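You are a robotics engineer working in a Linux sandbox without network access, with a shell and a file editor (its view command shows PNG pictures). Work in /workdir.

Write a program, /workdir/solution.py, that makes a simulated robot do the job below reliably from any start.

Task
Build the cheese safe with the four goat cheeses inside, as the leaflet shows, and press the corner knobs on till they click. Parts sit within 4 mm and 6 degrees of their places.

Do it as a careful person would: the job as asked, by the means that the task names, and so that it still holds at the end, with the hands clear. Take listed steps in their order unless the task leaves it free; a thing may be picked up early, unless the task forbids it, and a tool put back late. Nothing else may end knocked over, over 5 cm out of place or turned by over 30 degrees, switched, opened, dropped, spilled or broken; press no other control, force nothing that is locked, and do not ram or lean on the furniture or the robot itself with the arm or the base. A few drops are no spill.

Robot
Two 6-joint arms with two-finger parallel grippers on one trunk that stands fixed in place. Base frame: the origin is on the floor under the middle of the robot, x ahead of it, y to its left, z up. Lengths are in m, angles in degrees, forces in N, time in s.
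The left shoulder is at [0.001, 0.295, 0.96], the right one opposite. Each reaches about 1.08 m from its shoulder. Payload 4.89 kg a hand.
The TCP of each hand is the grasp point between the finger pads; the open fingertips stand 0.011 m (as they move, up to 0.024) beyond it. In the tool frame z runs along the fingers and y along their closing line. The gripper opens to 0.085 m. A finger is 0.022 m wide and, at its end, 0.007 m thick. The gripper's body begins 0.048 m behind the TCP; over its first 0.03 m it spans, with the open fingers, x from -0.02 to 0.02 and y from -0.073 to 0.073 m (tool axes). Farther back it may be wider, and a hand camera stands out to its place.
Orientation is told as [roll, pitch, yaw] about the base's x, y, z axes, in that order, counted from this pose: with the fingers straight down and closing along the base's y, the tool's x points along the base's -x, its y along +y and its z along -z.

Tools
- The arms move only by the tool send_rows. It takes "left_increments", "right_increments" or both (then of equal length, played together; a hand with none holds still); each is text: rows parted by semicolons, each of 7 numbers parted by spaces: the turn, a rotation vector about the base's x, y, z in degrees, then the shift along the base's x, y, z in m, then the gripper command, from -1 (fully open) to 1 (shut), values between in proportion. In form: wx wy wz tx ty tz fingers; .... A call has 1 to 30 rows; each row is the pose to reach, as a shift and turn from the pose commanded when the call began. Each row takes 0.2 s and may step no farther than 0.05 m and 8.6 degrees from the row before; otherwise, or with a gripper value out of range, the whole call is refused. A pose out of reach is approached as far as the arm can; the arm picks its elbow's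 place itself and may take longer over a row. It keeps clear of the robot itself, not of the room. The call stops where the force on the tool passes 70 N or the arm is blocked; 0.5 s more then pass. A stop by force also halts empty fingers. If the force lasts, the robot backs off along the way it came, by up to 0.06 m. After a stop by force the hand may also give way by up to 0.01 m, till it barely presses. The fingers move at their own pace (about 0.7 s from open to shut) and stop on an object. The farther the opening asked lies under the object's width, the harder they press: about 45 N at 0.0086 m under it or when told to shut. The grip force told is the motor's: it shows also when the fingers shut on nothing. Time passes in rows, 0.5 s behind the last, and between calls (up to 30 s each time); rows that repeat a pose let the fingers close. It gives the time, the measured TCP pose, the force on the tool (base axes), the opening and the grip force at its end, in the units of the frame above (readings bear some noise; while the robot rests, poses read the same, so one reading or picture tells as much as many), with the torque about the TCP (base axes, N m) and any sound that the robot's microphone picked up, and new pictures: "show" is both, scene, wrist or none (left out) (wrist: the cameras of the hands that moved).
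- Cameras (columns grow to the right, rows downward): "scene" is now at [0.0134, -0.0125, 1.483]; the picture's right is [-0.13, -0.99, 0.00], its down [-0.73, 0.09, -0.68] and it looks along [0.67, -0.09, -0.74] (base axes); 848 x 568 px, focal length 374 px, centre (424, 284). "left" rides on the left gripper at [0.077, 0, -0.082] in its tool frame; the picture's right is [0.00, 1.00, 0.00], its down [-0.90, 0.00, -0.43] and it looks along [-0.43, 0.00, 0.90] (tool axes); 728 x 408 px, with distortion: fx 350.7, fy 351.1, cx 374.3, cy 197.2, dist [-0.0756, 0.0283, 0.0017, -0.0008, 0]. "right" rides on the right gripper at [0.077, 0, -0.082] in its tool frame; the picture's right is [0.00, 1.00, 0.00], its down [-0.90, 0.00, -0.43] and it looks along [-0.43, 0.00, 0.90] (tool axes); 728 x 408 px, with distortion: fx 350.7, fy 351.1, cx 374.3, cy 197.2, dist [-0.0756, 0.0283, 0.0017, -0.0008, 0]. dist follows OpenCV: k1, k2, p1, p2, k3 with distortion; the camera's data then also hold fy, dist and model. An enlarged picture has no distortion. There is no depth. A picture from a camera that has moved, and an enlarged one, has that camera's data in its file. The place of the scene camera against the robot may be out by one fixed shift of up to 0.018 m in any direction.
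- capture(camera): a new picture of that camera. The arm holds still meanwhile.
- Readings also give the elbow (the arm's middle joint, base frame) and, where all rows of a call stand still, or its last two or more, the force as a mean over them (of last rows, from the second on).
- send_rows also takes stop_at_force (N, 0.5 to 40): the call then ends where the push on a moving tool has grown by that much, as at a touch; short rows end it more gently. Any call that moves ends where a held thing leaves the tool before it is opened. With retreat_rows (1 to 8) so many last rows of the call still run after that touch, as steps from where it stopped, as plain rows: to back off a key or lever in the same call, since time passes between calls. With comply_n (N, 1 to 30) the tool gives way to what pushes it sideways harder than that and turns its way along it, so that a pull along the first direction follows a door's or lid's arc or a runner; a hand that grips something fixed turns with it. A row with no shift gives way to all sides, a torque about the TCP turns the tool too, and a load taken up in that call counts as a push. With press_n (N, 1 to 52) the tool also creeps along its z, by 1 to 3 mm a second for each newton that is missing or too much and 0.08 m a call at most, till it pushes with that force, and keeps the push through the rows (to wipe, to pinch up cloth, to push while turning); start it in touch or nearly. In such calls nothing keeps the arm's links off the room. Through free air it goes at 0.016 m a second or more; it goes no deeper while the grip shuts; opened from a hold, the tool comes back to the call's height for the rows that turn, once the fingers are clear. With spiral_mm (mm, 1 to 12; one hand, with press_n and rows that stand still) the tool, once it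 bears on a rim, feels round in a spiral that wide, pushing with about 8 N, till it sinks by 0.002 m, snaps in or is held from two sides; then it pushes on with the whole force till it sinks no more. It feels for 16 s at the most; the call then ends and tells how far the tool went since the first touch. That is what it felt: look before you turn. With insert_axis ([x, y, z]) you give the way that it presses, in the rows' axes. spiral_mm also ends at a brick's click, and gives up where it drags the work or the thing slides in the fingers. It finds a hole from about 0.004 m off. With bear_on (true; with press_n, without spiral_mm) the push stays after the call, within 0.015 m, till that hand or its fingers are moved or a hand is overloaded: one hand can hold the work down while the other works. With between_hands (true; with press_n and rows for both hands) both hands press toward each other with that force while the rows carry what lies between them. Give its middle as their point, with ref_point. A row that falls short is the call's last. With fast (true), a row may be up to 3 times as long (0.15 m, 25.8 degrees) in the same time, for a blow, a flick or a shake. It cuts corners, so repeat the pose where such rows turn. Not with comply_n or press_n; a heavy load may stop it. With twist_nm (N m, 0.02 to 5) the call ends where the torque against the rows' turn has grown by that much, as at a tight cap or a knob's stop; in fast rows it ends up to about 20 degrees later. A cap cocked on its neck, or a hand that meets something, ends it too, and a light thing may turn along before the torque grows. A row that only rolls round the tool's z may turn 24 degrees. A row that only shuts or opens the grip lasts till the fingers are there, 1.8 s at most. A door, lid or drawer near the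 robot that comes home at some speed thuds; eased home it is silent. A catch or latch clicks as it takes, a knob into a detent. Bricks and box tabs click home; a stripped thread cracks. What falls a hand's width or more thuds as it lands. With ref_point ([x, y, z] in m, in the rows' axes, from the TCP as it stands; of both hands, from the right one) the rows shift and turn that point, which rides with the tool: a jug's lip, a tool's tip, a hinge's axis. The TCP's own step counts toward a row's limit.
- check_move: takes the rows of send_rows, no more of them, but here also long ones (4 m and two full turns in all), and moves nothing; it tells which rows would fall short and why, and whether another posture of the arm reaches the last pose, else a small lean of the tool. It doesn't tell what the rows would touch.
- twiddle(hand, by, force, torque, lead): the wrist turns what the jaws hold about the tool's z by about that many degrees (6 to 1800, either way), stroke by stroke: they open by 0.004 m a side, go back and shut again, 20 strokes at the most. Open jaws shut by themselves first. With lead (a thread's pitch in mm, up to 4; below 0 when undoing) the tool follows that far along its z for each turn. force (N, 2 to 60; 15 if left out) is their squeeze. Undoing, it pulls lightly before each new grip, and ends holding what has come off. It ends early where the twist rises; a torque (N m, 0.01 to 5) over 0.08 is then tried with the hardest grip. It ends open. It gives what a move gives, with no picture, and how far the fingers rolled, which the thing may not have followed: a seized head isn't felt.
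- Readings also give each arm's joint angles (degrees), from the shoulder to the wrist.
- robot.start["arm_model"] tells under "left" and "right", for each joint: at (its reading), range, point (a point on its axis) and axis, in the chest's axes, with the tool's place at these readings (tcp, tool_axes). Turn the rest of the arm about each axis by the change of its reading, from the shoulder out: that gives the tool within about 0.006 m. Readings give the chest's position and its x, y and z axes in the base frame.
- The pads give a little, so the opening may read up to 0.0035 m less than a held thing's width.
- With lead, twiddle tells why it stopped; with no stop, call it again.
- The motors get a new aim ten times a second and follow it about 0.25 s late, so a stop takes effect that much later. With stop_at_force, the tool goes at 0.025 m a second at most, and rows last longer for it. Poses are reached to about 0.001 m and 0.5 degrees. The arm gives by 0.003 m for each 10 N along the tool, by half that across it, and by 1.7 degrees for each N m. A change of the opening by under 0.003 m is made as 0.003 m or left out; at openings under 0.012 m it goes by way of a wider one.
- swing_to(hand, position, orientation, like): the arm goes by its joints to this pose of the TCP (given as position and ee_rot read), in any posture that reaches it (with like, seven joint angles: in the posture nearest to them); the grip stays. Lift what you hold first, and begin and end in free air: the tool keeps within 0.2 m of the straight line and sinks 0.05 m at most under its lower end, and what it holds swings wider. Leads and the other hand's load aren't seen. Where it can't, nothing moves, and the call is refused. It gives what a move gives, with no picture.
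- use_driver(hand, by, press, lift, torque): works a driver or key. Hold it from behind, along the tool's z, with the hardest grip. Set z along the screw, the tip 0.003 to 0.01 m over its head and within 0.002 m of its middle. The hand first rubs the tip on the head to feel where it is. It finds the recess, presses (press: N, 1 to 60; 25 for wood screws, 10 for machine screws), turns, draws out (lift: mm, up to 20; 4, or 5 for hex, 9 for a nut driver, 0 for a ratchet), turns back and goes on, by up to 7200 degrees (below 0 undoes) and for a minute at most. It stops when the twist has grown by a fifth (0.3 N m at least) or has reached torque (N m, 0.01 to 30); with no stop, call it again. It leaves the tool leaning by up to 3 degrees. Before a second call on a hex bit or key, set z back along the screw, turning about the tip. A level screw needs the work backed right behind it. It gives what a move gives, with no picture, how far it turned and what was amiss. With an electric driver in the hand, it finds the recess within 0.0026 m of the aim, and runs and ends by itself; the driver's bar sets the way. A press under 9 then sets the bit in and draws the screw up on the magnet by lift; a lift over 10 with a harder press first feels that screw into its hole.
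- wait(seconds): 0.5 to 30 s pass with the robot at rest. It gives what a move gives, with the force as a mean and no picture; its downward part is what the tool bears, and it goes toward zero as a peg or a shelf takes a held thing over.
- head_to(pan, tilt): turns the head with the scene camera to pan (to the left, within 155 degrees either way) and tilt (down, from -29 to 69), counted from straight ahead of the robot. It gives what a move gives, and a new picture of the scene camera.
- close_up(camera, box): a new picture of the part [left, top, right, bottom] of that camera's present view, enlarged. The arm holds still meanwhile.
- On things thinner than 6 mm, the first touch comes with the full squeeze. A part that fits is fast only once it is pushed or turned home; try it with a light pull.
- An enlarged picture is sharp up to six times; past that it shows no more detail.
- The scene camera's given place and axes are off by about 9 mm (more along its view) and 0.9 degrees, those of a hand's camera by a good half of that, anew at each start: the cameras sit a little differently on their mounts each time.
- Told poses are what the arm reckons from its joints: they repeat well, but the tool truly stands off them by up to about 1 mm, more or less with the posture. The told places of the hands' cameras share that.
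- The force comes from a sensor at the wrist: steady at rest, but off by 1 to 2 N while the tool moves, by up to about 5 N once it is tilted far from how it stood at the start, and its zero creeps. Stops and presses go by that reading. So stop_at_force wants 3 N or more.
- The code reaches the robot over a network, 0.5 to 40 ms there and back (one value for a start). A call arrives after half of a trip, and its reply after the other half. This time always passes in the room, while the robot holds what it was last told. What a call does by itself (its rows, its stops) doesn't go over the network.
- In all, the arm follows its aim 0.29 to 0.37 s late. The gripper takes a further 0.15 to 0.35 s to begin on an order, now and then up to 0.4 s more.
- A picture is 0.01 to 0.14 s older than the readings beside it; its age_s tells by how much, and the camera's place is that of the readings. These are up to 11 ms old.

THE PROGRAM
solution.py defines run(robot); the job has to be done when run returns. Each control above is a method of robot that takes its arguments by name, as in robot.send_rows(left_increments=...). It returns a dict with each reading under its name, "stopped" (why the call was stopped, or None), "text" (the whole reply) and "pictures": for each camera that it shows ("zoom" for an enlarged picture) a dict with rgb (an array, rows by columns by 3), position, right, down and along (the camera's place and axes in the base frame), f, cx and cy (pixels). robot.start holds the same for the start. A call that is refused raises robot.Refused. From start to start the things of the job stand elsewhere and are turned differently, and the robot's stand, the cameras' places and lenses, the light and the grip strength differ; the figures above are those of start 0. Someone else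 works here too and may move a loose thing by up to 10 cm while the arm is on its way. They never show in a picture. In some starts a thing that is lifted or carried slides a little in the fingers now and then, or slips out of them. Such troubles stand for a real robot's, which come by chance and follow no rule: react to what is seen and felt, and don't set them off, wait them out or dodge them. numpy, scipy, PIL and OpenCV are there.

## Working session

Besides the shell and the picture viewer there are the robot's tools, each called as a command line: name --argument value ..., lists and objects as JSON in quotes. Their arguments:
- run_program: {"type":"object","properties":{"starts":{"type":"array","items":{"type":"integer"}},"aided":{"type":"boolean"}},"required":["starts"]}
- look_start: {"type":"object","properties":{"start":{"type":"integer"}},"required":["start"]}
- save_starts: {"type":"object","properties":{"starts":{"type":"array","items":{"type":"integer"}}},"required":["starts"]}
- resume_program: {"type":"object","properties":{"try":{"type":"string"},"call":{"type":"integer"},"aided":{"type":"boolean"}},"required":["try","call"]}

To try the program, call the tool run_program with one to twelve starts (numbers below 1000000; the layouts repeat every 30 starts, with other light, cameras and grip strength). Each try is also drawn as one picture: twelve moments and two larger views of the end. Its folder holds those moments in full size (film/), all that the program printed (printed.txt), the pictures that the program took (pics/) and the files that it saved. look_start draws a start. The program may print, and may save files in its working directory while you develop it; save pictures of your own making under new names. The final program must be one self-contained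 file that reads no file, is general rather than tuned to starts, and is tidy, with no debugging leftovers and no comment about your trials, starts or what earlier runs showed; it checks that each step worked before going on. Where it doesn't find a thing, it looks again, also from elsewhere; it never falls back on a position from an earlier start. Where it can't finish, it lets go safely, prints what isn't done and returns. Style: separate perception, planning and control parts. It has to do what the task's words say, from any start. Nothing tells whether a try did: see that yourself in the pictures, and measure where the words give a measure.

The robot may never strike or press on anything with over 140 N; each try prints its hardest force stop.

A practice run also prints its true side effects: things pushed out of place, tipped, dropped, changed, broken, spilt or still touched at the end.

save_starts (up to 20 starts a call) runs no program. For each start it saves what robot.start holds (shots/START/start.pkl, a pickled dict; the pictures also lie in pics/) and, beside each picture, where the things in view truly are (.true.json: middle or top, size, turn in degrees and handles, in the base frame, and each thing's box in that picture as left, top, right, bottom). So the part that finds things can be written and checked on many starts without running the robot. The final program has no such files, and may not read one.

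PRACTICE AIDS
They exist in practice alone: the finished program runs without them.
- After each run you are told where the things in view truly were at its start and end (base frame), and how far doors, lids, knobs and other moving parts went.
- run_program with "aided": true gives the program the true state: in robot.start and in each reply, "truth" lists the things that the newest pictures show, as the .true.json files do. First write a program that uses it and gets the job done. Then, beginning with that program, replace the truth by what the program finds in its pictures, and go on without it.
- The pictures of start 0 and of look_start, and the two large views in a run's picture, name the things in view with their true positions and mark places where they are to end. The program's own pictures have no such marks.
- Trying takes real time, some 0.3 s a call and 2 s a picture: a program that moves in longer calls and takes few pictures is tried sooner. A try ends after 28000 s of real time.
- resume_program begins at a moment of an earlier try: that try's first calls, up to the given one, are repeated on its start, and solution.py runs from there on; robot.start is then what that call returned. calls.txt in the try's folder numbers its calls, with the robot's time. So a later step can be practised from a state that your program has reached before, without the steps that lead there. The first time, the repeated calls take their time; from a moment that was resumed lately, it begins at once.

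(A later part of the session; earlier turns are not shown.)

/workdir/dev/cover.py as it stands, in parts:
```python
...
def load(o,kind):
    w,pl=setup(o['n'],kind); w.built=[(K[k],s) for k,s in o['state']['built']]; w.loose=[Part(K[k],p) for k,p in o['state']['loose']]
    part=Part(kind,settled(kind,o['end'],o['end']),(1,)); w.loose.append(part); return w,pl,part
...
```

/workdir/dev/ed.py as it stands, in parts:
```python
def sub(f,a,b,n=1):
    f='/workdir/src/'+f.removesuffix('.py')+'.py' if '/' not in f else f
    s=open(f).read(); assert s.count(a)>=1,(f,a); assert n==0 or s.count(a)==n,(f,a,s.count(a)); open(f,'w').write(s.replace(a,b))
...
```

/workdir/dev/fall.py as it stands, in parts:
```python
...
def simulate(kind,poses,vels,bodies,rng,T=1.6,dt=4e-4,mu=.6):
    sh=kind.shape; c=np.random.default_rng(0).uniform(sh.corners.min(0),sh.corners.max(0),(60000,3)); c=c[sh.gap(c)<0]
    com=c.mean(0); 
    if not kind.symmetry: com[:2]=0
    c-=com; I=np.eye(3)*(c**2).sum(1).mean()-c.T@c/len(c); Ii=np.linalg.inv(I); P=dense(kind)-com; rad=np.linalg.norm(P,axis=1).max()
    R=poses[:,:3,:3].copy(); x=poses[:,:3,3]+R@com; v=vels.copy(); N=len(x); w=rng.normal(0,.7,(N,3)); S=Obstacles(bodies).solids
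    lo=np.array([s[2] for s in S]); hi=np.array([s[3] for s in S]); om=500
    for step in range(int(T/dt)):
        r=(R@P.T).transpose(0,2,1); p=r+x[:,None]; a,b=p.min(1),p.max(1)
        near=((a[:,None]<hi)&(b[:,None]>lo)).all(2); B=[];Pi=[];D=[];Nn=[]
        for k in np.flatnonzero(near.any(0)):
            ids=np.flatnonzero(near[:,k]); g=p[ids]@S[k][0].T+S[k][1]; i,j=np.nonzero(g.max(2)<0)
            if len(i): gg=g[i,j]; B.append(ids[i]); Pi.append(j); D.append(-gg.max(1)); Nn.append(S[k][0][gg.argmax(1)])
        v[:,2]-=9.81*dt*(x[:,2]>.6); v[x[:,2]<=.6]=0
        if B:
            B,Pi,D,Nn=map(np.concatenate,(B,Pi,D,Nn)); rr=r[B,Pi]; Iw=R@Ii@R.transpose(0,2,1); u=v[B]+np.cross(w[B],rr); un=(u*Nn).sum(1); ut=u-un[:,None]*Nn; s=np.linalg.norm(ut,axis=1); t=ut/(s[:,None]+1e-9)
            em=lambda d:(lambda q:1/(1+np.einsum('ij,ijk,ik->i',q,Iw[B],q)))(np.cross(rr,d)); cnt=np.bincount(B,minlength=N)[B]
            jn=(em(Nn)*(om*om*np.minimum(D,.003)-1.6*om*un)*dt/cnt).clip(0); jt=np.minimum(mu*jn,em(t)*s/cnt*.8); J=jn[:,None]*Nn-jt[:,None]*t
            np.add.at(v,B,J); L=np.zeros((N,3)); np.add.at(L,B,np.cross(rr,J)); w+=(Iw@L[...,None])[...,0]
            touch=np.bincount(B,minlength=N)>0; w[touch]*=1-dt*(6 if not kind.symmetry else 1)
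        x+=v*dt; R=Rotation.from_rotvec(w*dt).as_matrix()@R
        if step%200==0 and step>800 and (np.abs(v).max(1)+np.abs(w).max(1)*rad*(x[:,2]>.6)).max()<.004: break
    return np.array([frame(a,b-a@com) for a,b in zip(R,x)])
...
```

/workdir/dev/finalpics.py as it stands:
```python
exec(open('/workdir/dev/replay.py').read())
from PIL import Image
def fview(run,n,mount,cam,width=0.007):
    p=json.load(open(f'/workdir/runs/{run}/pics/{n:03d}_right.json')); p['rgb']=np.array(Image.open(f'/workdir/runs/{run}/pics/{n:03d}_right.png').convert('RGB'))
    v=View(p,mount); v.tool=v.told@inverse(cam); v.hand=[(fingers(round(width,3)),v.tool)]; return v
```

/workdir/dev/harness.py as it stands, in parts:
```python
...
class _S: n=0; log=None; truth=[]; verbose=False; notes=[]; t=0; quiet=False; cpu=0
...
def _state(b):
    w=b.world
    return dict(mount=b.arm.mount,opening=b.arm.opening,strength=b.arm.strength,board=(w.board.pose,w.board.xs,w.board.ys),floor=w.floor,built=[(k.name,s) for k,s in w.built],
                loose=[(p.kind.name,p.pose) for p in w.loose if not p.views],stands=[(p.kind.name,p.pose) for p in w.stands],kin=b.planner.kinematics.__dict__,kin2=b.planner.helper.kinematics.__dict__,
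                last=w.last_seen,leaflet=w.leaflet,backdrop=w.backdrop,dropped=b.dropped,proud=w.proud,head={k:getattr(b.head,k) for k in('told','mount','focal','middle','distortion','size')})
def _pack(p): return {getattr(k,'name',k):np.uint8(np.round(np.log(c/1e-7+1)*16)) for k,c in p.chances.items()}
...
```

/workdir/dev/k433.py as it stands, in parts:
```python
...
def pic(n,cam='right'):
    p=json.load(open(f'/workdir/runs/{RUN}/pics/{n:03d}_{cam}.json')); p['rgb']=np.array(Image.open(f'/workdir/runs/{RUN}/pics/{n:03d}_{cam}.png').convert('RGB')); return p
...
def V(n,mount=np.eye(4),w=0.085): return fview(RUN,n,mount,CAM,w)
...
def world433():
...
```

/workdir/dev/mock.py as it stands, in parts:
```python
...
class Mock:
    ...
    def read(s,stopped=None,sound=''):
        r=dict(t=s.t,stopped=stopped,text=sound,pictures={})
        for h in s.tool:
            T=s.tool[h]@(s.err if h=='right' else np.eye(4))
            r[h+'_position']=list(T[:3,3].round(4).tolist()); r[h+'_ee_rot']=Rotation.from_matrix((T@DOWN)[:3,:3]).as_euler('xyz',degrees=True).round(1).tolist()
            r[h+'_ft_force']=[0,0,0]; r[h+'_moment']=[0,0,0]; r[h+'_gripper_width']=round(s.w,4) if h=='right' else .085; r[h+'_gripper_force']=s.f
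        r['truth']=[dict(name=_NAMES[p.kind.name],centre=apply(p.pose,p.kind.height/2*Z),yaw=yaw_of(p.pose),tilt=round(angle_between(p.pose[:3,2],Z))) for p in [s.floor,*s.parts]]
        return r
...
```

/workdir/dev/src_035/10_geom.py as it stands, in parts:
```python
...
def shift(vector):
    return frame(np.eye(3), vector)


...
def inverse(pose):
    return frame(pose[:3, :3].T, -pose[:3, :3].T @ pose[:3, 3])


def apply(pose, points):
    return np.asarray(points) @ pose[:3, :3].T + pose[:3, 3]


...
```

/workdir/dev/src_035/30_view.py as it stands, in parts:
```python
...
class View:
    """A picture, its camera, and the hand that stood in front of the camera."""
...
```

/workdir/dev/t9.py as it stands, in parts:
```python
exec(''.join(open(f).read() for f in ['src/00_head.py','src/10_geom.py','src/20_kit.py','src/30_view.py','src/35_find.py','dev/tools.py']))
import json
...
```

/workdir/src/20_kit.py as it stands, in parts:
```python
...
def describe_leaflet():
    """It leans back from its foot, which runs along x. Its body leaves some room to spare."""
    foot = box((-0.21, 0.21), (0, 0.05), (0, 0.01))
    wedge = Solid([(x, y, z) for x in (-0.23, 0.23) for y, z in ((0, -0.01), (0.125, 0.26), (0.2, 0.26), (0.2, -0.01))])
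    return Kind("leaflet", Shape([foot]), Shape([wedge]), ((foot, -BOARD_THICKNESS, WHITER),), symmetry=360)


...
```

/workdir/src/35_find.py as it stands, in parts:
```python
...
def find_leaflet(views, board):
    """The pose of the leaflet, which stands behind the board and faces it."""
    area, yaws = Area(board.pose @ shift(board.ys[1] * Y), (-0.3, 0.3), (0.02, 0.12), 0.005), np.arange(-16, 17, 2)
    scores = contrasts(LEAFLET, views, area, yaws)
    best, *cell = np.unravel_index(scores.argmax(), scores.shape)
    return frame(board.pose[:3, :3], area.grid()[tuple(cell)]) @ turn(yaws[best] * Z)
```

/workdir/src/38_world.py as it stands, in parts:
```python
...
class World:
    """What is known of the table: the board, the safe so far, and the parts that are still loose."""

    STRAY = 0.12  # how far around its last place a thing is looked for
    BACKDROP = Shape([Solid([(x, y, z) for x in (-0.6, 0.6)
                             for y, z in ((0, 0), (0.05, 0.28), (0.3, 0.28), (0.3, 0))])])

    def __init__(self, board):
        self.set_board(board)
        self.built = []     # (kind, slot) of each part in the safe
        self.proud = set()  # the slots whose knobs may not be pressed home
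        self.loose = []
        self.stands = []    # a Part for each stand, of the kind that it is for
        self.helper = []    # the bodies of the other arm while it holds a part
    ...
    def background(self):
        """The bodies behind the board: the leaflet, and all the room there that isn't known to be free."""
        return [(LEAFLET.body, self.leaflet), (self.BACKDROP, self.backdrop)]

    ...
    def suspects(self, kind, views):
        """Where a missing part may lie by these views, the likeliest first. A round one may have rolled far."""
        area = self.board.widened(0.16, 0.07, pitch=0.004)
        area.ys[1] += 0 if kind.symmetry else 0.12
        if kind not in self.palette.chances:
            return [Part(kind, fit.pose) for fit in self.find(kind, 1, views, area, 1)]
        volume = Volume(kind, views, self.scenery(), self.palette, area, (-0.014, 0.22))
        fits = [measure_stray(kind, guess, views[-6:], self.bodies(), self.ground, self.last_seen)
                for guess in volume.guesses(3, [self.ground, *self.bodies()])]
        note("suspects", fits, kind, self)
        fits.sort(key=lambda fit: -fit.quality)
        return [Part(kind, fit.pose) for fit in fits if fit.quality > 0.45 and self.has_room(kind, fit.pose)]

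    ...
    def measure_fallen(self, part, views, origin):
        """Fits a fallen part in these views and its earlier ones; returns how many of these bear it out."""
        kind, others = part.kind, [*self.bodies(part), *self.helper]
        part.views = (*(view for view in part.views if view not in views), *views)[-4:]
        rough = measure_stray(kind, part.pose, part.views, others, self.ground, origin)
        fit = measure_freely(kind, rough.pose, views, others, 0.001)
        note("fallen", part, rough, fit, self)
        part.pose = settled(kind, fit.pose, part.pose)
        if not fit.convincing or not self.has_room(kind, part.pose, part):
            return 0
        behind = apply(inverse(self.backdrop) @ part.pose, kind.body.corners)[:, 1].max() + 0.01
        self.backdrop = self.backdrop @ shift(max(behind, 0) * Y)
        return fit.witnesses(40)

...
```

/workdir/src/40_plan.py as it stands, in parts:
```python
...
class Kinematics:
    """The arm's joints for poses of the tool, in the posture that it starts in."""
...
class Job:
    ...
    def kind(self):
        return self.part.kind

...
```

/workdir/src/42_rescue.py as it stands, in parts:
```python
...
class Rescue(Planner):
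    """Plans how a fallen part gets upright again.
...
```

```bash
cd /workdir; export OMP_NUM_THREADS=1 OPENBLAS_NUM_THREADS=1; python - <<'E'
exec(open('/workdir/dev/ed.py').read())
sub('20_kit.py','((0, -0.01), (0.125, 0.26), (0.2, 0.26), (0.2, -0.01))','((0.005, -0.01), (0.125, 0.26), (0.2, 0.26), (0.2, 0))')
sub('20_kit.py','Its body leaves some room to spare.','Its body is somewhat wider and steeper.')
sub('38_world.py','''        behind = apply(inverse(self.backdrop) @ part.pose, kind.body.corners)[:, 1].max() + 0.01
        self.backdrop = self.backdrop @ shift(max(behind, 0) * Y)
''','''        if apply(inverse(self.backdrop) @ part.pose, kind.body.corners)[:, 1].max() > -0.01:
            self.backdrop = self.board.pose @ shift((self.board.ys[1] + self.BEHIND + 0.03) * Y)
''')
sub('38_world.py','''        area.ys[1] += 0 if kind.symmetry else 0.12
''','''        if not kind.symmetry:
            area.ys[1] = self.board.ys[1] + self.BEHIND
''')
sub('38_world.py','''    STRAY = 0.12  # how far around its last place a thing is looked for
''','''    STRAY = 0.12   # how far around its last place a thing is looked for
    BEHIND = 0.18  # and how far behind the board, if it can roll
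''')
sub('38_world.py','''"""The bodies behind the board: the leaflet, and all the room there that isn't known to be free."""''','''"""The leaflet, and the room behind the board, which is kept out of until a part has fallen there."""''')
E
cat dev/build.py; sed -n 89,140p dev/harness.py; python - <<'E'
import glob,os
L=open('/workdir/runs/035_start433/calls.txt').read().split('\n')
print(L[:3])
caps=[l for l in L if 'capture' in l or 'close_up' in l]
pics=sorted(os.path.basename(f) for f in glob.glob('/workdir/runs/035_start433/pics/*.png'))[3:]
print(len(caps),len(pics))
for c,p in zip(caps,pics):
    if 215<int(p[:3])<236: print(c,p)
E
```

```text
"""python dev/build.py final | dev [--resume TRY CALL] [--patch file]"""
import glob,sys,re,pickle,base64,zlib
src=''.join(open(f).read().strip('\n')+('\n\n' if '00_' in f else '\n\n\n') for f in sorted(glob.glob('/workdir/src/*.py'))).rstrip('\n')+'\n'
a=sys.argv[1:]
if a[0]=='final':
    src=''.join(l for l in src.splitlines(True) if not re.match(r'\s*note\(',l))
else:
    res=''
    if '--resume' in a:
        i=a.index('--resume'); f=open(f'/workdir/runs/{a[i+1]}/rec.pkl','rb'); st=pal=None
        while True:
            try: e=pickle.load(f)
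            except EOFError: break
            if e[0]=='checkpoint' and e[1]==int(a[i+2]): st=e[2]
            if e[0]=='palette': pal=e[2]
        st['palette']=pal
        res=base64.b64encode(zlib.compress(pickle.dumps(st))).decode(); assert st
    src+=open('/workdir/dev/harness.py').read()+f'\n_RESUME={res!r}\n'
    if '--patch' in a: src+=open(a[a.index('--patch')+1]).read()
compile(src,'solution.py','exec'); open('/workdir/solution.py','w').write(src); print(len(src.splitlines()),'lines')
        return call
_run=run
def run(robot):
    _S.log=open('log.txt','w'); _S.rec=open('rec.pkl','wb')
    if _RESUME:
        state=_pk.loads(_zl.decompress(_b64.b64decode(_RESUME)))
        def survey(b):
            _restore(b,state)
            if 'palette' in state: _pk.dump(('palette',-1,state['palette']),_S.rec)
        Builder.survey=survey
    try: _run(_Recorder(robot))
    except Exception: _log(_tb.format_exc(),show=True)
    except BaseException as e: _log('practice stop',type(e).__name__,show=True)
    _log('end: calls',_S.n,'t',_S.t,'cpu %.0f'%_time.process_time(),show=True)
['1 3.3 s send_rows', '2 3.3 s capture', '3 7.1 s send_rows']
171 171
186 387.6 s capture 217_right.png
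189 391.7 s capture 220_right.png
191 399.3 s capture 222_right.png
195 407.7 s capture 226_right.png
197 409.6 s capture 229_right.png
199 412.9 s capture 231_right.png
201 415.4 s capture 233_right.png
203 417.9 s capture 235_right.png
```

save_starts --starts '[433]'

```text
shots/433: start.pkl, pics/000_scene.true.json, pics/000_right.true.json, pics/000_left.true.json
```

```bash
cd /workdir; export OMP_NUM_THREADS=1 OPENBLAS_NUM_THREADS=1; python - <<'E'
exec(open('/workdir/dev/k433.py').read())
_S.verbose=False
w,m=world433()
w.leaflet=find_leaflet([V(n,m) for n in (4,7,9,11,14,16,18)],w.board)
start=pickle.load(open('/workdir/shots/433/start.pkl','rb'))
b=_B(); b.arm=_B(); b.arm.mount=m; b.arm.opening=0.085; b.arm.strength=45; b.world=w; b.dropped=True
b.planner=Rescue(Kinematics(start,'right'),Kinematics(start,'left'),w); b.head=View(pic(2,'scene'))
os.makedirs('/workdir/runs/made433',exist_ok=True)
with open('/workdir/runs/made433/rec.pkl','wb') as f:
    pickle.dump(('palette',-1,_pack(w.palette)),f); pickle.dump(('checkpoint',198,_state(b)),f)
E
python dev/build.py dev --resume made433 198
```

```text
3051 lines
```

resume_program --try "035_start433" --call 197 --aided false

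```text
start 433: the program ran to its end; ended at 505 s after 48 calls; force stops 0; side effects: none; picture: runs/037_start433/film.png
truly, at the start (base frame, m): cheese safe floor middle [0.816, -0.279, 0.757], turned -45.0 degrees; drying rack middle [0.678, 0.007, 0.776], turned -45.0 degrees; goat cheese middle [0.848, -0.459, 0.753], turned -45.0 degrees; goat cheese middle [0.904, -0.516, 0.753], turned -45.0 degrees; goat cheese middle [0.961, -0.573, 0.753], turned -45.0 degrees; goat cheese middle [1.017, -0.629, 0.753], turned -45.0 degrees; grooved post middle [0.893, -0.406, 0.82], turned -45.0 degrees; grooved post middle [0.932, -0.445, 0.82], turned -45.0 degrees; grooved post middle [0.936, -0.364, 0.82], turned -45.0 degrees; grooved post middle [0.975, -0.403, 0.82], turned -45.0 degrees; gauze panel middle [0.476, -0.027, 0.801], turned 45.0 degrees; gauze panel middle [0.516, -0.067, 0.801], turned 45.0 degrees; gauze panel middle [0.555, -0.107, 0.801], turned 45.0 degrees; front panel middle [0.599, -0.15, 0.801], turned 45.0 degrees; safe roof middle [1.091, -0.484, 0.762], turned -45.0 degrees; corner knob middle [0.601, -0.218, 0.753], turned -45.0 degrees
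truly, at the end (base frame, m): cheese safe floor middle [0.816, -0.279, 0.757], turned -45.0 degrees; drying rack middle [0.816, -0.279, 0.806], turned -45.0 degrees; goat cheese middle [0.815, -0.326, 0.794], turned -46.0 degrees; goat cheese middle [0.816, -0.232, 0.794], turned -24.0 degrees; goat cheese middle [0.863, -0.28, 0.794], turned -44.0 degrees; goat cheese middle [0.769, -0.28, 0.794], turned -41.0 degrees; grooved post middle [0.71, -0.279, 0.831], turned -45.0 degrees; grooved post middle [0.816, -0.385, 0.831], turned 45.0 degrees; grooved post middle [0.816, -0.173, 0.831], turned -135.0 degrees; gauze panel middle [0.869, -0.226, 0.831], turned -45.0 degrees; gauze panel middle [0.762, -0.226, 0.831], turned 45.0 degrees; gauze panel middle [0.869, -0.332, 0.831], turned 45.0 degrees; front panel middle [0.759, -0.336, 0.831], turned -45.0 degrees; safe roof middle [0.817, -0.279, 0.91], turned -45.0 degrees; corner knob middle [0.816, -0.173, 0.912], turned -45.0 degrees; corner knob middle [0.71, -0.279, 0.912], turned 82.0 degrees
The cheese safe is built.
end: calls 48 t 504.8 cpu 19
```

```bash
cd /workdir; grep -v "^   #" runs/037_start433/log.txt | cut -c1-170 | head -50
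```

```text
== call 1 t 410 cpu 1 built 15
  guesses knob [0.5086 0.4313]
 suspect knob q 0.49/165 uvh [-0.0394  0.2693 -0.0008] tilt 88 yaw -19
 suspect knob q 0.85/195 uvh [-0.2129  0.2556 -0.0028] tilt 89 yaw 129
 fallen knob rough 1.00 q 1.00 [63. 69.] moved (-0.3 2.4 -1.6 mm; 2.1 -2.2 0.0) uvh [-0.2107  0.2543 -0.0022] tilt 87 yaw 157
  catches knob 18 36.6854
 catch knob cost 37 lean 27 slant (0.0 0.0 0.0 mm; 0.0 0.0 0.0) grip [-0.018   0.      0.0174] tilt 60
 fallen knob rough 0.92 q 0.98 [162.] moved (-0.3 -0.6 0.7 mm; 1.2 3.2 0.0) uvh [-0.2116  0.2548 -0.0024] tilt 90 yaw -145
  job knob 1 0 15 0 120.7215
  option 53.1767 14
  job knob 1 0 345 0 121.9909
  option 53.9619 13
  job knob 1 0 60 0 122.9715
  option 52.0068 13
  job knob 1 0 285 0 124.9909
  facings knob [66] False
 loose knob q 0.98/153 (1.8 0.5 0.0 mm; 0.0 0.0 0.0) 
 held knob q 1.00/132 [1.] [132.] vs grip (0.5 0.3 0.1 mm; 0.1 -0.0 -0.0) 
 safe q 0.92/2437  part vs seat (-1.5 -1.0 21.4 mm; 0.3 -0.1 -0.2)
  gap knob (0, 0) -0.0002
 placed knob 1 q 1.00/153 (-0.2 -0.4 -0.3 mm; 0.0 -0.0 -0.0) 
 placed knob 2 q 0.00/0 (0.0 0.0 0.0 mm; -0.0 -0.0 -0.0) 
== call 28 t 469 cpu 14 built 16
  job knob 3 0 60 0 134.8007
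  option 44.3841 11
  job knob 3 0 45 0 135.5507
  option 44.099 10
  job knob 0 0 60 0 135.7204
  option 38.1016 11
  job knob 0 0 45 0 135.9857
  facings knob [64] False
 loose knob q 0.98/150 (-1.4 -0.2 -0.1 mm; 0.0 0.0 -0.0) 
 held knob q 1.00/126 [1.] [126.] vs grip (0.4 0.3 0.3 mm; 0.0 -0.0 -0.0) 
 safe q 0.84/2422  part vs seat (1.4 -1.1 22.8 mm; 0.6 -0.1 0.1)
  gap knob (0, 0) 0.0003
 placed knob 0 q 1.00/153 (-0.4 -0.1 -0.0 mm; 0.0 -0.0 0.0) 
 placed knob 1 q 0.93/135 (1.5 -0.1 0.3 mm; 0.0 0.0 0.0) 
 placed knob 2 q 0.00/0 (0.0 0.0 0.0 mm; 0.0 -0.0 0.0) 
== call 37 t 487 cpu 17 built 17
  job knob 3 0 60 0 134.6894
  option 36.9469 9
  job knob 3 0 45 0 135.4376
  option 44.0444 10
  job knob 3 0 120 0 137.6894
  option 36.934 9
  job knob 3 0 345 0 138.4376
  facings knob [66] False
 loose knob q 0.98/153 (2.1 0.7 0.0 mm; 0.0 0.0 0.0) 
 held knob q 1.00/126 [1.] [126.] vs grip (0.4 0.2 -0.0 mm; 0.1 -0.0 -0.0) 
 safe q 0.87/1884  part vs seat (0.2 -0.5 20.9 mm; 0.2 -0.0 -0.1)
```

```bash
cd /workdir; cat dev/drops.py; cat dev/tough.py
```

```text
# ---- practice only: open the fingers in the middle of some carries ----
_carry=Builder.carry
def _dropping(self,job,goal):
    key=(job.kind.name[:4],sum(k is job.kind for k,_ in self.world.built))
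    if _S.plan is None: _S.plan=_PLAN(np.random.default_rng(int(abs(self.world.floor[0,3]*1e6))%1000+_SEED)); _log('drop plan',_S.plan,show=True)
    if key not in _S.plan or job.slot is None: return _carry(self,job,goal)
    d=_S.plan.pop(key); arm=self.arm
    lifted=raised(arm.aim,self.planner.lift(job.part,arm.aim@inverse(job.grip))); route=self.planner.carry_route(job,lifted,goal)
    rows=[arm.aim,*steps(arm.aim,lifted,0.008),lifted,*route.rows]
    cum=np.cumsum([distance(a,b) for a,b in zip(rows,rows[1:])]); d=0.08+(d-.1)/.15*(min(.25,cum[-1])-.08); k=min(int(np.searchsorted(cum,d)),len(cum)-2); rows=rows[1:k+3]
    while len(rows)>30: arm.play(*rows[:10]); rows=rows[10:]; k-=10
    g=lambda i:1-2*(arm.opening if i<k-1 else job.kind.hold.width+.012)/FULL_OPENING
    arm.readings=self.robot.send_rows(right_increments=';'.join(' '.join('%.5f'%v for v in np.r_[(*difference(arm.aim,r),g(i))]) for i,r in enumerate(rows)))
    arm.aim=arm.pose; arm.play(arm.aim)
    _log('DROPPED',key,'at %.2f'%d,apply(inverse(self.world.floor),(arm.pose@inverse(job.grip))[:3,3]),show=True)
    self.check_grip(job,arm.look()); _carry(self,job,goal)
Builder.carry=_dropping; _S.plan=None; _SEED=0
def _PLAN(r): return {(k,int(r.integers(n))):round(r.uniform(.1,.25),2) for k,n in(('rack',1),('chee',4),('post',4),('gauz',3),('fron',1),('roof',1),('knob',4))}
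class _Done(BaseException): pass
_UNTIL=99
_pick=Builder.pick
def _pick2(self,kind):
    if len(self.world.built)>=_UNTIL: raise _Done
    return _pick(self,kind)
Builder.pick=_pick2

# ---- practice only: go on after a failed rescue ----
_fill=Builder.fill; _look=Builder.look_for; _S.vain=set(); Builder.PATIENCE=6
def _look2(self,kind):
    if kind in _S.vain: return
    _look(self,kind)
    if self.world.missing(kind): _S.vain.add(kind); _log('NOT FOUND',kind.name,[(t['centre'],t['tilt']) for t in _S.truth if t['name']==_NAMES[kind.name]],show=True)
def _fill2(self,kind):
    if kind is CHEESE and self.world.free_slots(RACK): return
    try: _fill(self,kind)
    except Mishap as m:
        _log('FAILED',kind.name,m,show=True); self.give_up()
        if kind is POST: raise
    except Exception: _log(_tb.format_exc(),show=True); self.give_up()
Builder.fill=_fill2; Builder.look_for=_look2
def _PLAN(r):
    p={}
    for k,n,m in _COUNTS:
        for i in r.permutation(n)[:int(m)+(r.random()<m%1)]: p[k,int(i)]=round(r.uniform(.1,.25),2)
    return p
_COUNTS=(("rack",1,.25),("chee",4,.5),("post",4,1),("gauz",3,2),("fron",1,1),("roof",1,.5),("knob",4,2))
```

```bash
cd /workdir; cat dev/drops.py dev/tough.py > /tmp/patch.py; echo '_COUNTS=(("rack",1,.3),("chee",4,1),("post",4,.4),("roof",1,.5),("knob",4,4)); _SEED=23' >> /tmp/patch.py; python dev/build.py dev --patch /tmp/patch.py
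```

```text
3099 lines
```

run_program --starts '[418,420,422,424,426,428]' --aided true

```text
start 418: the program ran to its end; ended at 414 s after 234 calls; force stops 0; side effects: none; picture: runs/038_start418/film.png
truly, at the start (base frame, m): cheese safe floor middle [0.815, -0.26, 0.757], turned -44.0 degrees; drying rack middle [0.674, 0.025, 0.776], turned -44.0 degrees; goat cheese middle [0.849, -0.44, 0.753], turned -44.0 degrees; goat cheese middle [0.906, -0.496, 0.753], turned -44.0 degrees; goat cheese middle [0.963, -0.552, 0.753], turned -44.0 degrees; goat cheese middle [1.02, -0.608, 0.753], turned -44.0 degrees; grooved post middle [0.894, -0.387, 0.82], turned -44.0 degrees; grooved post middle [0.933, -0.425, 0.82], turned -44.0 degrees; grooved post middle [0.936, -0.344, 0.82], turned -44.0 degrees; grooved post middle [0.975, -0.382, 0.82], turned -44.0 degrees; gauze panel middle [0.473, -0.012, 0.801], turned 46.0 degrees; gauze panel middle [0.513, -0.051, 0.801], turned 46.0 degrees; gauze panel middle [0.553, -0.09, 0.801], turned 46.0 degrees; front panel middle [0.597, -0.133, 0.801], turned 46.0 degrees; safe roof middle [1.093, -0.463, 0.762], turned -44.0 degrees; corner knob middle [0.6, -0.201, 0.753], turned -44.0 degrees
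truly, at the end (base frame, m): cheese safe floor middle [0.815, -0.26, 0.757], turned -44.0 degrees; drying rack middle [0.815, -0.259, 0.806], turned -44.0 degrees; goat cheese middle [0.815, -0.213, 0.794], turned -44.0 degrees; goat cheese middle [0.815, -0.307, 0.794], turned -28.0 degrees; goat cheese middle [0.965, -0.519, 0.753], turned -45.0 degrees; goat cheese middle [0.768, -0.262, 0.794], turned -28.0 degrees; grooved post middle [0.709, -0.261, 0.831], turned -44.0 degrees; grooved post middle [0.814, -0.154, 0.831], turned -134.0 degrees; grooved post middle [0.816, -0.366, 0.831], turned 46.0 degrees; grooved post middle [0.834, -0.248, 0.81], turned -78.0 degrees; gauze panel middle [0.473, -0.012, 0.801], turned 46.0 degrees; gauze panel middle [0.513, -0.051, 0.801], turned 46.0 degrees; gauze panel middle [0.553, -0.09, 0.801], turned 46.0 degrees; front panel middle [0.597, -0.133, 0.801], turned 46.0 degrees; safe roof middle [1.093, -0.463, 0.762], turned -44.0 degrees; corner knob middle [0.6, -0.201, 0.753], turned -44.0 degrees
mount (-3.1 -0.7 6.1 mm; 0.1 -0.4 0.3) q 0.96 floor [ 0.8146 -0.2604  0.7421] err(-0.6 -0.0 0.1; yaw 89.5 tilt 0)
found {'rack': 1, 'chees': 4, 'post': 4, 'gauze': 3, 'front': 1, 'roof': 1, 'knob': 4}
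drop plan {('chee', 2): 0.22, ('post', 1): 0.18, ('knob', 3): 0.12, ('knob', 2): 0.14, ('knob', 0): 0.19, ('knob', 1): 0.14}
DROPPED ('chee', 2) at 0.22 [ 0.2148 -0.0367  0.1834]
Trying again: the cheese has slipped out of the fingers.
NOT FOUND cheese [([0.815, -0.214, 0.794], 0), ([0.815, -0.307, 0.794], 0), ([0.965, -0.519, 0.753], 0), ([1.02, -0.608, 0.753], 0)]
Trying again: a cheese isn't to be found.
Trying again: a cheese isn't to be found.
Trying again: a cheese isn't to be found.
Trying again: a cheese isn't to be found.
Trying again: a cheese isn't to be found.
Trying again: a cheese isn't to be found.
FAILED cheese a cheese isn't to be found
Trying again: a cheese isn't to be found.
Trying again: a cheese isn't to be found.
Trying again: a cheese isn't to be found.
Trying again: a cheese isn't to be found.
Trying again: a cheese isn't to be found.
Trying again: a cheese isn't to be found.
FAILED cheese a cheese isn't to be found
DROPPED ('post', 1) at 0.17 [0.0315 0.03   0.1213]
Trying again: the post has slipped out of the fingers.
NOT FOUND post [([0.894, -0.387, 0.82], 0), ([0.933, -0.425, 0.82], 0), ([0.816, -0.366, 0.831], 0), ([0.834, -0.248, 0.81], 74)]
Trying again: a cheese isn't to be found.
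Trying again: a cheese isn't to be found.
Trying again: a cheese isn't to be found.
Trying again: a cheese isn't to be found.
Trying again: a cheese isn't to be found.
Trying again: a cheese isn't to be found.
FAILED cheese a cheese isn't to be found
Trying again: a post isn't to be found.
Trying again: a post isn't to be found.
Trying again: a post isn't to be found.
Trying again: a post isn't to be found.
Trying again: a post isn't to be found.
Trying again: a post isn't to be found.
FAILED post a post isn't to be found
Stopped because a post isn't to be found.
Not in place: 1 x cheese, 1 x post, 3 x gauze panel, 1 x front panel, 1 x roof, 4 x knob.
end: calls 234 t 414.4 cpu 115

start 420: the program ran to its end; ended at 635 s after 313 calls; force stops 0; side effects: none; picture: runs/038_start420/film.png
truly, at the start (base frame, m): cheese safe floor middle [0.829, -0.267, 0.757], turned -45.0 degrees; drying rack middle [0.691, 0.019, 0.776], turned -45.0 degrees; goat cheese middle [0.861, -0.448, 0.753], turned -45.0 degrees; goat cheese middle [0.917, -0.504, 0.753], turned -45.0 degrees; goat cheese middle [0.974, -0.561, 0.753], turned -45.0 degrees; goat cheese middle [1.03, -0.617, 0.753], turned -45.0 degrees; grooved post middle [0.906, -0.395, 0.82], turned -45.0 degrees; grooved post middle [0.945, -0.433, 0.82], turned -45.0 degrees; grooved post middle [0.949, -0.352, 0.82], turned -45.0 degrees; grooved post middle [0.988, -0.391, 0.82], turned -45.0 degrees; gauze panel middle [0.489, -0.016, 0.801], turned 45.0 degrees; gauze panel middle [0.529, -0.055, 0.801], turned 45.0 degrees; gauze panel middle [0.569, -0.095, 0.801], turned 45.0 degrees; front panel middle [0.612, -0.138, 0.801], turned 45.0 degrees; safe roof middle [1.105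, -0.472, 0.762], turned -45.0 degrees; corner knob middle [0.614, -0.206, 0.753], turned -45.0 degrees
truly, at the end (base frame, m): cheese safe floor middle [0.829, -0.267, 0.757], turned -45.0 degrees; drying rack middle [0.829, -0.267, 0.806], turned -45.0 degrees; goat cheese middle [0.828, -0.221, 0.794], turned -29.0 degrees; goat cheese middle [0.828, -0.314, 0.794], turned -29.0 degrees; goat cheese middle [0.875, -0.268, 0.794], turned -30.0 degrees; goat cheese middle [0.783, -0.268, 0.794], turned -29.0 degrees; grooved post middle [0.935, -0.267, 0.831], turned 135.0 degrees; grooved post middle [0.829, -0.374, 0.831], turned 45.0 degrees; grooved post middle [0.723, -0.267, 0.831], turned -45.0 degrees; grooved post middle [0.829, -0.161, 0.831], turned -135.0 degrees; gauze panel middle [0.776, -0.214, 0.831], turned 45.0 degrees; gauze panel middle [0.881, -0.321, 0.831], turned 45.0 degrees; gauze panel middle [0.881, -0.214, 0.831], turned 135.0 degrees; front panel middle [0.772, -0.324, 0.831], turned -45.0 degrees; safe roof middle [0.829, -0.267, 0.91], turned -45.0 degrees; corner knob middle [0.935, -0.267, 0.912], turned -34.0 degrees
mount (-0.2 1.8 -2.3 mm; -0.4 0.6 0.1) q 0.95 floor [ 0.8275 -0.2675  0.7417] err(-1.3 0.7 -0.4; yaw 90.0 tilt 0)
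found {'rack': 1, 'chees': 4, 'post': 4, 'gauze': 3, 'front': 1, 'roof': 1, 'knob': 4}
drop plan {('chee', 2): 0.15, ('knob', 1): 0.11, ('knob', 2): 0.19, ('knob', 3): 0.16, ('knob', 0): 0.19}
DROPPED ('chee', 2) at 0.14 [ 0.3035 -0.09    0.1783]
Trying again: the cheese has slipped out of the fingers.
DROPPED ('knob', 0) at 0.18 [-0.1383  0.0383  0.1754]
Trying again: the knob has slipped out of the fingers.
DROPPED ('knob', 1) at 0.09 [-0.1883  0.0059  0.0988]
Trying again: the knob has slipped out of the fingers.
DROPPED ('knob', 2) at 0.18 [-0.1438  0.0116  0.2001]
Trying again: the knob has slipped out of the fingers.
DROPPED ('knob', 3) at 0.15 [-0.1462  0.0114  0.1613]
Trying again: the knob has slipped out of the fingers.
Trying again: the arm fell short of its aim.
The cheese safe is built.
end: calls 313 t 635.2 cpu 142

start 422: the program ran to its end; ended at 714 s after 352 calls; force stops 0; side effects: none; picture: runs/038_start422/film.png
truly, at the start (base frame, m): cheese safe floor middle [0.819, -0.287, 0.757], turned -45.0 degrees; drying rack middle [0.683, 0.0, 0.776], turned -45.0 degrees; goat cheese middle [0.85, -0.468, 0.753], turned -45.0 degrees; goat cheese middle [0.906, -0.525, 0.753], turned -45.0 degrees; goat cheese middle [0.962, -0.582, 0.753], turned -45.0 degrees; goat cheese middle [1.019, -0.639, 0.753], turned -45.0 degrees; grooved post middle [0.896, -0.415, 0.82], turned -45.0 degrees; grooved post middle [0.935, -0.454, 0.82], turned -45.0 degrees; grooved post middle [0.939, -0.373, 0.82], turned -45.0 degrees; grooved post middle [0.978, -0.412, 0.82], turned -45.0 degrees; gauze panel middle [0.482, -0.033, 0.801], turned 45.0 degrees; gauze panel middle [0.521, -0.073, 0.801], turned 45.0 degrees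; gauze panel middle [0.56, -0.113, 0.801], turned 45.0 degrees; front panel middle [0.603, -0.157, 0.801], turned 45.0 degrees; safe roof middle [1.094, -0.494, 0.762], turned -45.0 degrees; corner knob middle [0.606, -0.224, 0.753], turned -45.0 degrees
truly, at the end (base frame, m): cheese safe floor middle [0.819, -0.287, 0.757], turned -45.0 degrees; drying rack middle [0.819, -0.287, 0.806], turned -45.0 degrees; goat cheese middle [0.82, -0.241, 0.794], turned -30.0 degrees; goat cheese middle [0.82, -0.335, 0.794], turned -30.0 degrees; goat cheese middle [0.865, -0.288, 0.794], turned -34.0 degrees; goat cheese middle [0.772, -0.287, 0.794], turned -45.0 degrees; grooved post middle [0.926, -0.288, 0.831], turned 135.0 degrees; grooved post middle [0.713, -0.287, 0.831], turned -45.0 degrees; grooved post middle [0.819, -0.393, 0.831], turned 44.0 degrees; grooved post middle [0.82, -0.181, 0.831], turned -135.0 degrees; gauze panel middle [0.872, -0.235, 0.831], turned -45.0 degrees; gauze panel middle [0.767, -0.234, 0.831], turned 45.0 degrees; gauze panel middle [0.872, -0.341, 0.831], turned 45.0 degrees; front panel middle [0.762, -0.343, 0.831], turned -45.0 degrees; safe roof middle [0.82, -0.287, 0.91], turned -45.0 degrees; corner knob middle [0.926, -0.288, 0.912], turned -122.0 degrees
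mount (2.4 -1.5 -12.2 mm; 0.3 0.6 -0.4) q 0.96 floor [ 0.8191 -0.2869  0.742 ] err(0.1 0.0 -0.0; yaw 89.7 tilt 0)
found {'rack': 1, 'chees': 4, 'post': 4, 'gauze': 3, 'front': 1, 'roof': 1, 'knob': 4}
drop plan {('chee', 2): 0.15, ('roof', 0): 0.16, ('knob', 0): 0.2, ('knob', 3): 0.16, ('knob', 2): 0.18, ('knob', 1): 0.16}
DROPPED ('chee', 2) at 0.14 [ 0.2766 -0.084   0.1875]
Trying again: the cheese has slipped out of the fingers.
DROPPED ('roof', 0) at 0.15 [ 0.2676 -0.0168  0.1759]
Trying again: the roof has slipped out of the fingers.
DROPPED ('knob', 0) at 0.19 [-0.1386 -0.0082  0.1976]
Trying again: the knob has slipped out of the fingers.
DROPPED ('knob', 1) at 0.15 [-0.1441  0.0106  0.2004]
Trying again: the knob has slipped out of the fingers.
DROPPED ('knob', 2) at 0.17 [-0.1056 -0.0305  0.2089]
Trying again: the knob has slipped out of the fingers.
DROPPED ('knob', 3) at 0.15 [-0.1873  0.0318  0.1405]
Trying again: the knob has slipped out of the fingers.
Trying again: the knob has slipped out of the fingers.
The cheese safe is built.
end: calls 352 t 713.9 cpu 170

start 424: the program ran to its end; ended at 727 s after 352 calls; force stops 0; side effects: none; picture: runs/038_start424/film.png
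truly, at the start (base frame, m): cheese safe floor middle [0.831, -0.281, 0.757], turned -45.0 degrees; drying rack middle [0.693, 0.005, 0.776], turned -45.0 degrees; goat cheese middle [0.863, -0.461, 0.753], turned -45.0 degrees; goat cheese middle [0.919, -0.518, 0.753], turned -45.0 degrees; goat cheese middle [0.976, -0.574, 0.753], turned -45.0 degrees; goat cheese middle [1.033, -0.631, 0.753], turned -45.0 degrees; grooved post middle [0.909, -0.408, 0.82], turned -45.0 degrees; grooved post middle [0.948, -0.447, 0.82], turned -45.0 degrees; grooved post middle [0.951, -0.366, 0.82], turned -45.0 degrees; grooved post middle [0.99, -0.404, 0.82], turned -45.0 degrees; gauze panel middle [0.491, -0.029, 0.801], turned 45.0 degrees; gauze panel middle [0.531, -0.069, 0.801], turned 45.0 degrees; gauze panel middle [0.57, -0.108, 0.801], turned 45.0 degrees; front panel middle [0.614, -0.152, 0.801], turned 45.0 degrees; safe roof middle [1.107, -0.486, 0.762], turned -45.0 degrees; corner knob middle [0.616, -0.219, 0.753], turned -45.0 degrees
truly, at the end (base frame, m): cheese safe floor middle [0.831, -0.281, 0.757], turned -45.0 degrees; drying rack middle [0.831, -0.281, 0.806], turned -45.0 degrees; goat cheese middle [0.831, -0.234, 0.794], turned -45.0 degrees; goat cheese middle [0.83, -0.327, 0.794], turned -30.0 degrees; goat cheese middle [0.876, -0.281, 0.794], turned -45.0 degrees; goat cheese middle [0.783, -0.282, 0.794], turned -44.0 degrees; grooved post middle [0.937, -0.281, 0.831], turned 135.0 degrees; grooved post middle [0.831, -0.175, 0.831], turned -135.0 degrees; grooved post middle [0.831, -0.387, 0.831], turned 45.0 degrees; grooved post middle [0.725, -0.281, 0.831], turned -45.0 degrees; gauze panel middle [0.884, -0.228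, 0.831], turned 135.0 degrees; gauze panel middle [0.884, -0.333, 0.831], turned 45.0 degrees; gauze panel middle [0.778, -0.227, 0.831], turned 45.0 degrees; front panel middle [0.774, -0.338, 0.831], turned -45.0 degrees; safe roof middle [0.83, -0.28, 0.91], turned -45.0 degrees; corner knob middle [0.937, -0.281, 0.912], turned -33.0 degrees
mount (-4.3 -0.1 5.8 mm; 0.5 -0.3 -0.2) q 0.92 floor [ 0.8306 -0.2819  0.7426] err(-0.9 -0.4 0.6; yaw 90.0 tilt 0)
found {'rack': 1, 'chees': 4, 'post': 4, 'gauze': 3, 'front': 1, 'roof': 1, 'knob': 4}
drop plan {('chee', 2): 0.22, ('post', 1): 0.18, ('knob', 3): 0.12, ('knob', 2): 0.14, ('knob', 0): 0.19, ('knob', 1): 0.14}
DROPPED ('chee', 2) at 0.22 [ 0.2289 -0.0518  0.1781]
Trying again: the cheese has slipped out of the fingers.
DROPPED ('post', 1) at 0.17 [0.0689 0.0069 0.1063]
Trying again: the post has slipped out of the fingers.
DROPPED ('knob', 0) at 0.18 [-0.1315  0.0508  0.2017]
Trying again: the knob has slipped out of the fingers.
DROPPED ('knob', 1) at 0.13 [-0.1544  0.0059  0.1551]
Trying again: the knob has slipped out of the fingers.
DROPPED ('knob', 2) at 0.13 [-0.1438 -0.0124  0.162 ]
Trying again: the knob has slipped out of the fingers.
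DROPPED ('knob', 3) at 0.10 [-0.1458 -0.0602  0.1587]
Trying again: the knob has slipped out of the fingers.
The cheese safe is built.
end: calls 352 t 727.1 cpu 159

start 426: the program ran to its end; ended at 759 s after 371 calls; force stops 0; side effects: none; picture: runs/038_start426/film.png
truly, at the start (base frame, m): cheese safe floor middle [0.814, -0.261, 0.757], turned -46.0 degrees; drying rack middle [0.678, 0.026, 0.776], turned -46.0 degrees; goat cheese middle [0.844, -0.442, 0.753], turned -46.0 degrees; goat cheese middle [0.9, -0.499, 0.753], turned -46.0 degrees; goat cheese middle [0.956, -0.556, 0.753], turned -46.0 degrees; goat cheese middle [1.012, -0.613, 0.753], turned -46.0 degrees; grooved post middle [0.89, -0.389, 0.82], turned -46.0 degrees; grooved post middle [0.929, -0.429, 0.82], turned -46.0 degrees; grooved post middle [0.933, -0.347, 0.82], turned -46.0 degrees; grooved post middle [0.971, -0.387, 0.82], turned -46.0 degrees; gauze panel middle [0.477, -0.006, 0.801], turned 44.0 degrees; gauze panel middle [0.516, -0.046, 0.801], turned 44.0 degrees; gauze panel middle [0.555, -0.086, 0.801], turned 44.0 degrees; front panel middle [0.598, -0.13, 0.801], turned 44.0 degrees; safe roof middle [1.087, -0.469, 0.762], turned -46.0 degrees; corner knob middle [0.6, -0.198, 0.753], turned -46.0 degrees
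truly, at the end (base frame, m): cheese safe floor middle [0.814, -0.261, 0.757], turned -46.0 degrees; drying rack middle [0.814, -0.261, 0.806], turned -46.0 degrees; goat cheese middle [0.813, -0.308, 0.794], turned -47.0 degrees; goat cheese middle [0.814, -0.215, 0.794], turned -46.0 degrees; goat cheese middle [0.767, -0.261, 0.794], turned -47.0 degrees; goat cheese middle [0.86, -0.261, 0.794], turned -43.0 degrees; grooved post middle [0.92, -0.263, 0.831], turned 134.0 degrees; grooved post middle [0.708, -0.26, 0.831], turned -46.0 degrees; grooved post middle [0.812, -0.367, 0.831], turned 45.0 degrees; grooved post middle [0.815, -0.155, 0.831], turned -135.0 degrees; gauze panel middle [0.868, -0.209, 0.831], turned -46.0 degrees; gauze panel middle [0.761, -0.208, 0.831], turned 44.0 degrees; gauze panel middle [0.866, -0.315, 0.831], turned 44.0 degrees; front panel middle [0.757, -0.317, 0.831], turned -46.0 degrees; safe roof middle [0.813, -0.261, 0.91], turned -45.0 degrees; corner knob middle [0.92, -0.263, 0.912], turned -47.0 degrees
mount (1.7 2.4 4.8 mm; 0.4 -0.1 -0.1) q 0.96 floor [ 0.8135 -0.2609  0.7424] err(-0.3 0.5 0.4; yaw 90.5 tilt 0)
found {'rack': 1, 'chees': 4, 'post': 4, 'gauze': 3, 'front': 1, 'roof': 1, 'knob': 4}
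drop plan {('chee', 2): 0.1, ('post', 3): 0.18, ('knob', 3): 0.22, ('knob', 0): 0.23, ('knob', 2): 0.22, ('knob', 1): 0.13}
DROPPED ('chee', 2) at 0.08 [ 0.2963 -0.0875  0.1419]
Trying again: the cheese has slipped out of the fingers.
Trying again: the cheese has slipped out of the fingers.
DROPPED ('post', 3) at 0.17 [0.0231 0.0294 0.1175]
Trying again: the post has slipped out of the fingers.
DROPPED ('knob', 0) at 0.23 [-0.0839  0.0069  0.2039]
Trying again: the knob has slipped out of the fingers.
DROPPED ('knob', 1) at 0.11 [-0.1387 -0.0192  0.1684]
Trying again: the knob has slipped out of the fingers.
DROPPED ('knob', 2) at 0.22 [-0.145   0.033   0.1717]
Trying again: the knob has slipped out of the fingers.
DROPPED ('knob', 3) at 0.22 [-0.1203  0.041   0.1964]
Trying again: the knob has slipped out of the fingers.
The cheese safe is built.
end: calls 371 t 759.4 cpu 185

start 428: the program ran to its end; ended at 932 s after 466 calls; force stops 0; side effects: none; picture: runs/038_start428/film.png
truly, at the start (base frame, m): cheese safe floor middle [0.817, -0.27, 0.757], turned -46.0 degrees; drying rack middle [0.684, 0.019, 0.776], turned -46.0 degrees; goat cheese middle [0.846, -0.451, 0.753], turned -46.0 degrees; goat cheese middle [0.902, -0.508, 0.753], turned -46.0 degrees; goat cheese middle [0.957, -0.566, 0.753], turned -46.0 degrees; goat cheese middle [1.013, -0.623, 0.753], turned -46.0 degrees; grooved post middle [0.893, -0.398, 0.82], turned -46.0 degrees; grooved post middle [0.931, -0.438, 0.82], turned -46.0 degrees; grooved post middle [0.936, -0.357, 0.82], turned -46.0 degrees; grooved post middle [0.974, -0.396, 0.82], turned -46.0 degrees; gauze panel middle [0.482, -0.013, 0.801], turned 44.0 degrees; gauze panel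 middle [0.521, -0.053, 0.801], turned 44.0 degrees; gauze panel middle [0.56, -0.093, 0.801], turned 44.0 degrees; front panel middle [0.602, -0.137, 0.801], turned 44.0 degrees; safe roof middle [1.089, -0.479, 0.762], turned -46.0 degrees; corner knob middle [0.604, -0.205, 0.753], turned -46.0 degrees
truly, at the end (base frame, m): cheese safe floor middle [0.817, -0.269, 0.757], turned -45.0 degrees; drying rack middle [0.818, -0.269, 0.806], turned -45.0 degrees; goat cheese middle [0.817, -0.222, 0.794], turned -29.0 degrees; goat cheese middle [0.817, -0.316, 0.794], turned -30.0 degrees; goat cheese middle [0.864, -0.27, 0.794], turned -46.0 degrees; goat cheese middle [0.954, -0.562, 0.753], turned -46.0 degrees; grooved post middle [0.924, -0.27, 0.831], turned 135.0 degrees; grooved post middle [0.818, -0.163, 0.831], turned -136.0 degrees; grooved post middle [0.711, -0.268, 0.831], turned -46.0 degrees; grooved post middle [0.817, -0.375, 0.831], turned 44.0 degrees; gauze panel middle [0.871, -0.216, 0.831], turned -46.0 degrees; gauze panel middle [0.87, -0.323, 0.831], turned 45.0 degrees; gauze panel middle [0.765, -0.215, 0.831], turned 44.0 degrees; front panel middle [0.76, -0.325, 0.831], turned -46.0 degrees; safe roof middle [0.817, -0.269, 0.91], turned -46.0 degrees; corner knob middle [0.818, -0.163, 0.912], turned -28.0 degrees
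mount (1.7 -4.6 4.9 mm; 0.0 -0.0 0.1) q 0.97 floor [ 0.8173 -0.2695  0.7427] err(0.6 0.1 0.7; yaw 90.1 tilt 0)
found {'rack': 1, 'chees': 4, 'post': 4, 'gauze': 3, 'front': 1, 'roof': 1, 'knob': 4}
drop plan {('rack', 0): 0.14, ('chee', 3): 0.13, ('post', 0): 0.12, ('knob', 2): 0.22, ('knob', 3): 0.16, ('knob', 1): 0.23, ('knob', 0): 0.2}
DROPPED ('rack', 0) at 0.13 [-0.1399  0.0765  0.0729]
Trying again: the rack has slipped out of the fingers.
DROPPED ('chee', 3) at 0.11 [ 0.2182 -0.1051  0.0596]
Trying again: the cheese has slipped out of the fingers.
NOT FOUND cheese [([0.817, -0.223, 0.794], 0), ([0.816, -0.317, 0.794], 0), ([0.864, -0.271, 0.794], 0), ([0.954, -0.562, 0.753], 0)]
Trying again: a cheese isn't to be found.
Trying again: a cheese isn't to be found.
Trying again: a cheese isn't to be found.
Trying again: a cheese isn't to be found.
Trying again: a cheese isn't to be found.
Trying again: a cheese isn't to be found.
FAILED cheese a cheese isn't to be found
DROPPED ('post', 0) at 0.10 [0.0946 0.0071 0.0876]
Trying again: the post has slipped out of the fingers.
 MISSED post [ 0.8253 -0.431   0.7704]
 MISSED post [ 0.8267 -0.4305  0.7709]
 MISSED post [ 0.8391 -0.4174  0.7812]
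Trying again: a cheese isn't to be found.
Trying again: a cheese isn't to be found.
Trying again: a cheese isn't to be found.
Trying again: a cheese isn't to be found.
Trying again: a cheese isn't to be found.
Trying again: a cheese isn't to be found.
FAILED cheese a cheese isn't to be found
 MISSED knob [ 0.6846 -0.2008  0.771 ]
DROPPED ('knob', 0) at 0.19 [-0.1238  0.0327  0.1918]
Trying again: the knob has slipped out of the fingers.
DROPPED ('knob', 1) at 0.23 [-0.121   0.0481  0.1956]
Trying again: the knob has slipped out of the fingers.
DROPPED ('knob', 2) at 0.22 [-0.1394  0.0399  0.2018]
Trying again: the knob has slipped out of the fingers.
DROPPED ('knob', 3) at 0.15 [-0.1906  0.0463  0.1519]
Trying again: the knob has slipped out of the fingers.
Not in place: 1 x cheese.
end: calls 466 t 931.9 cpu 221
```

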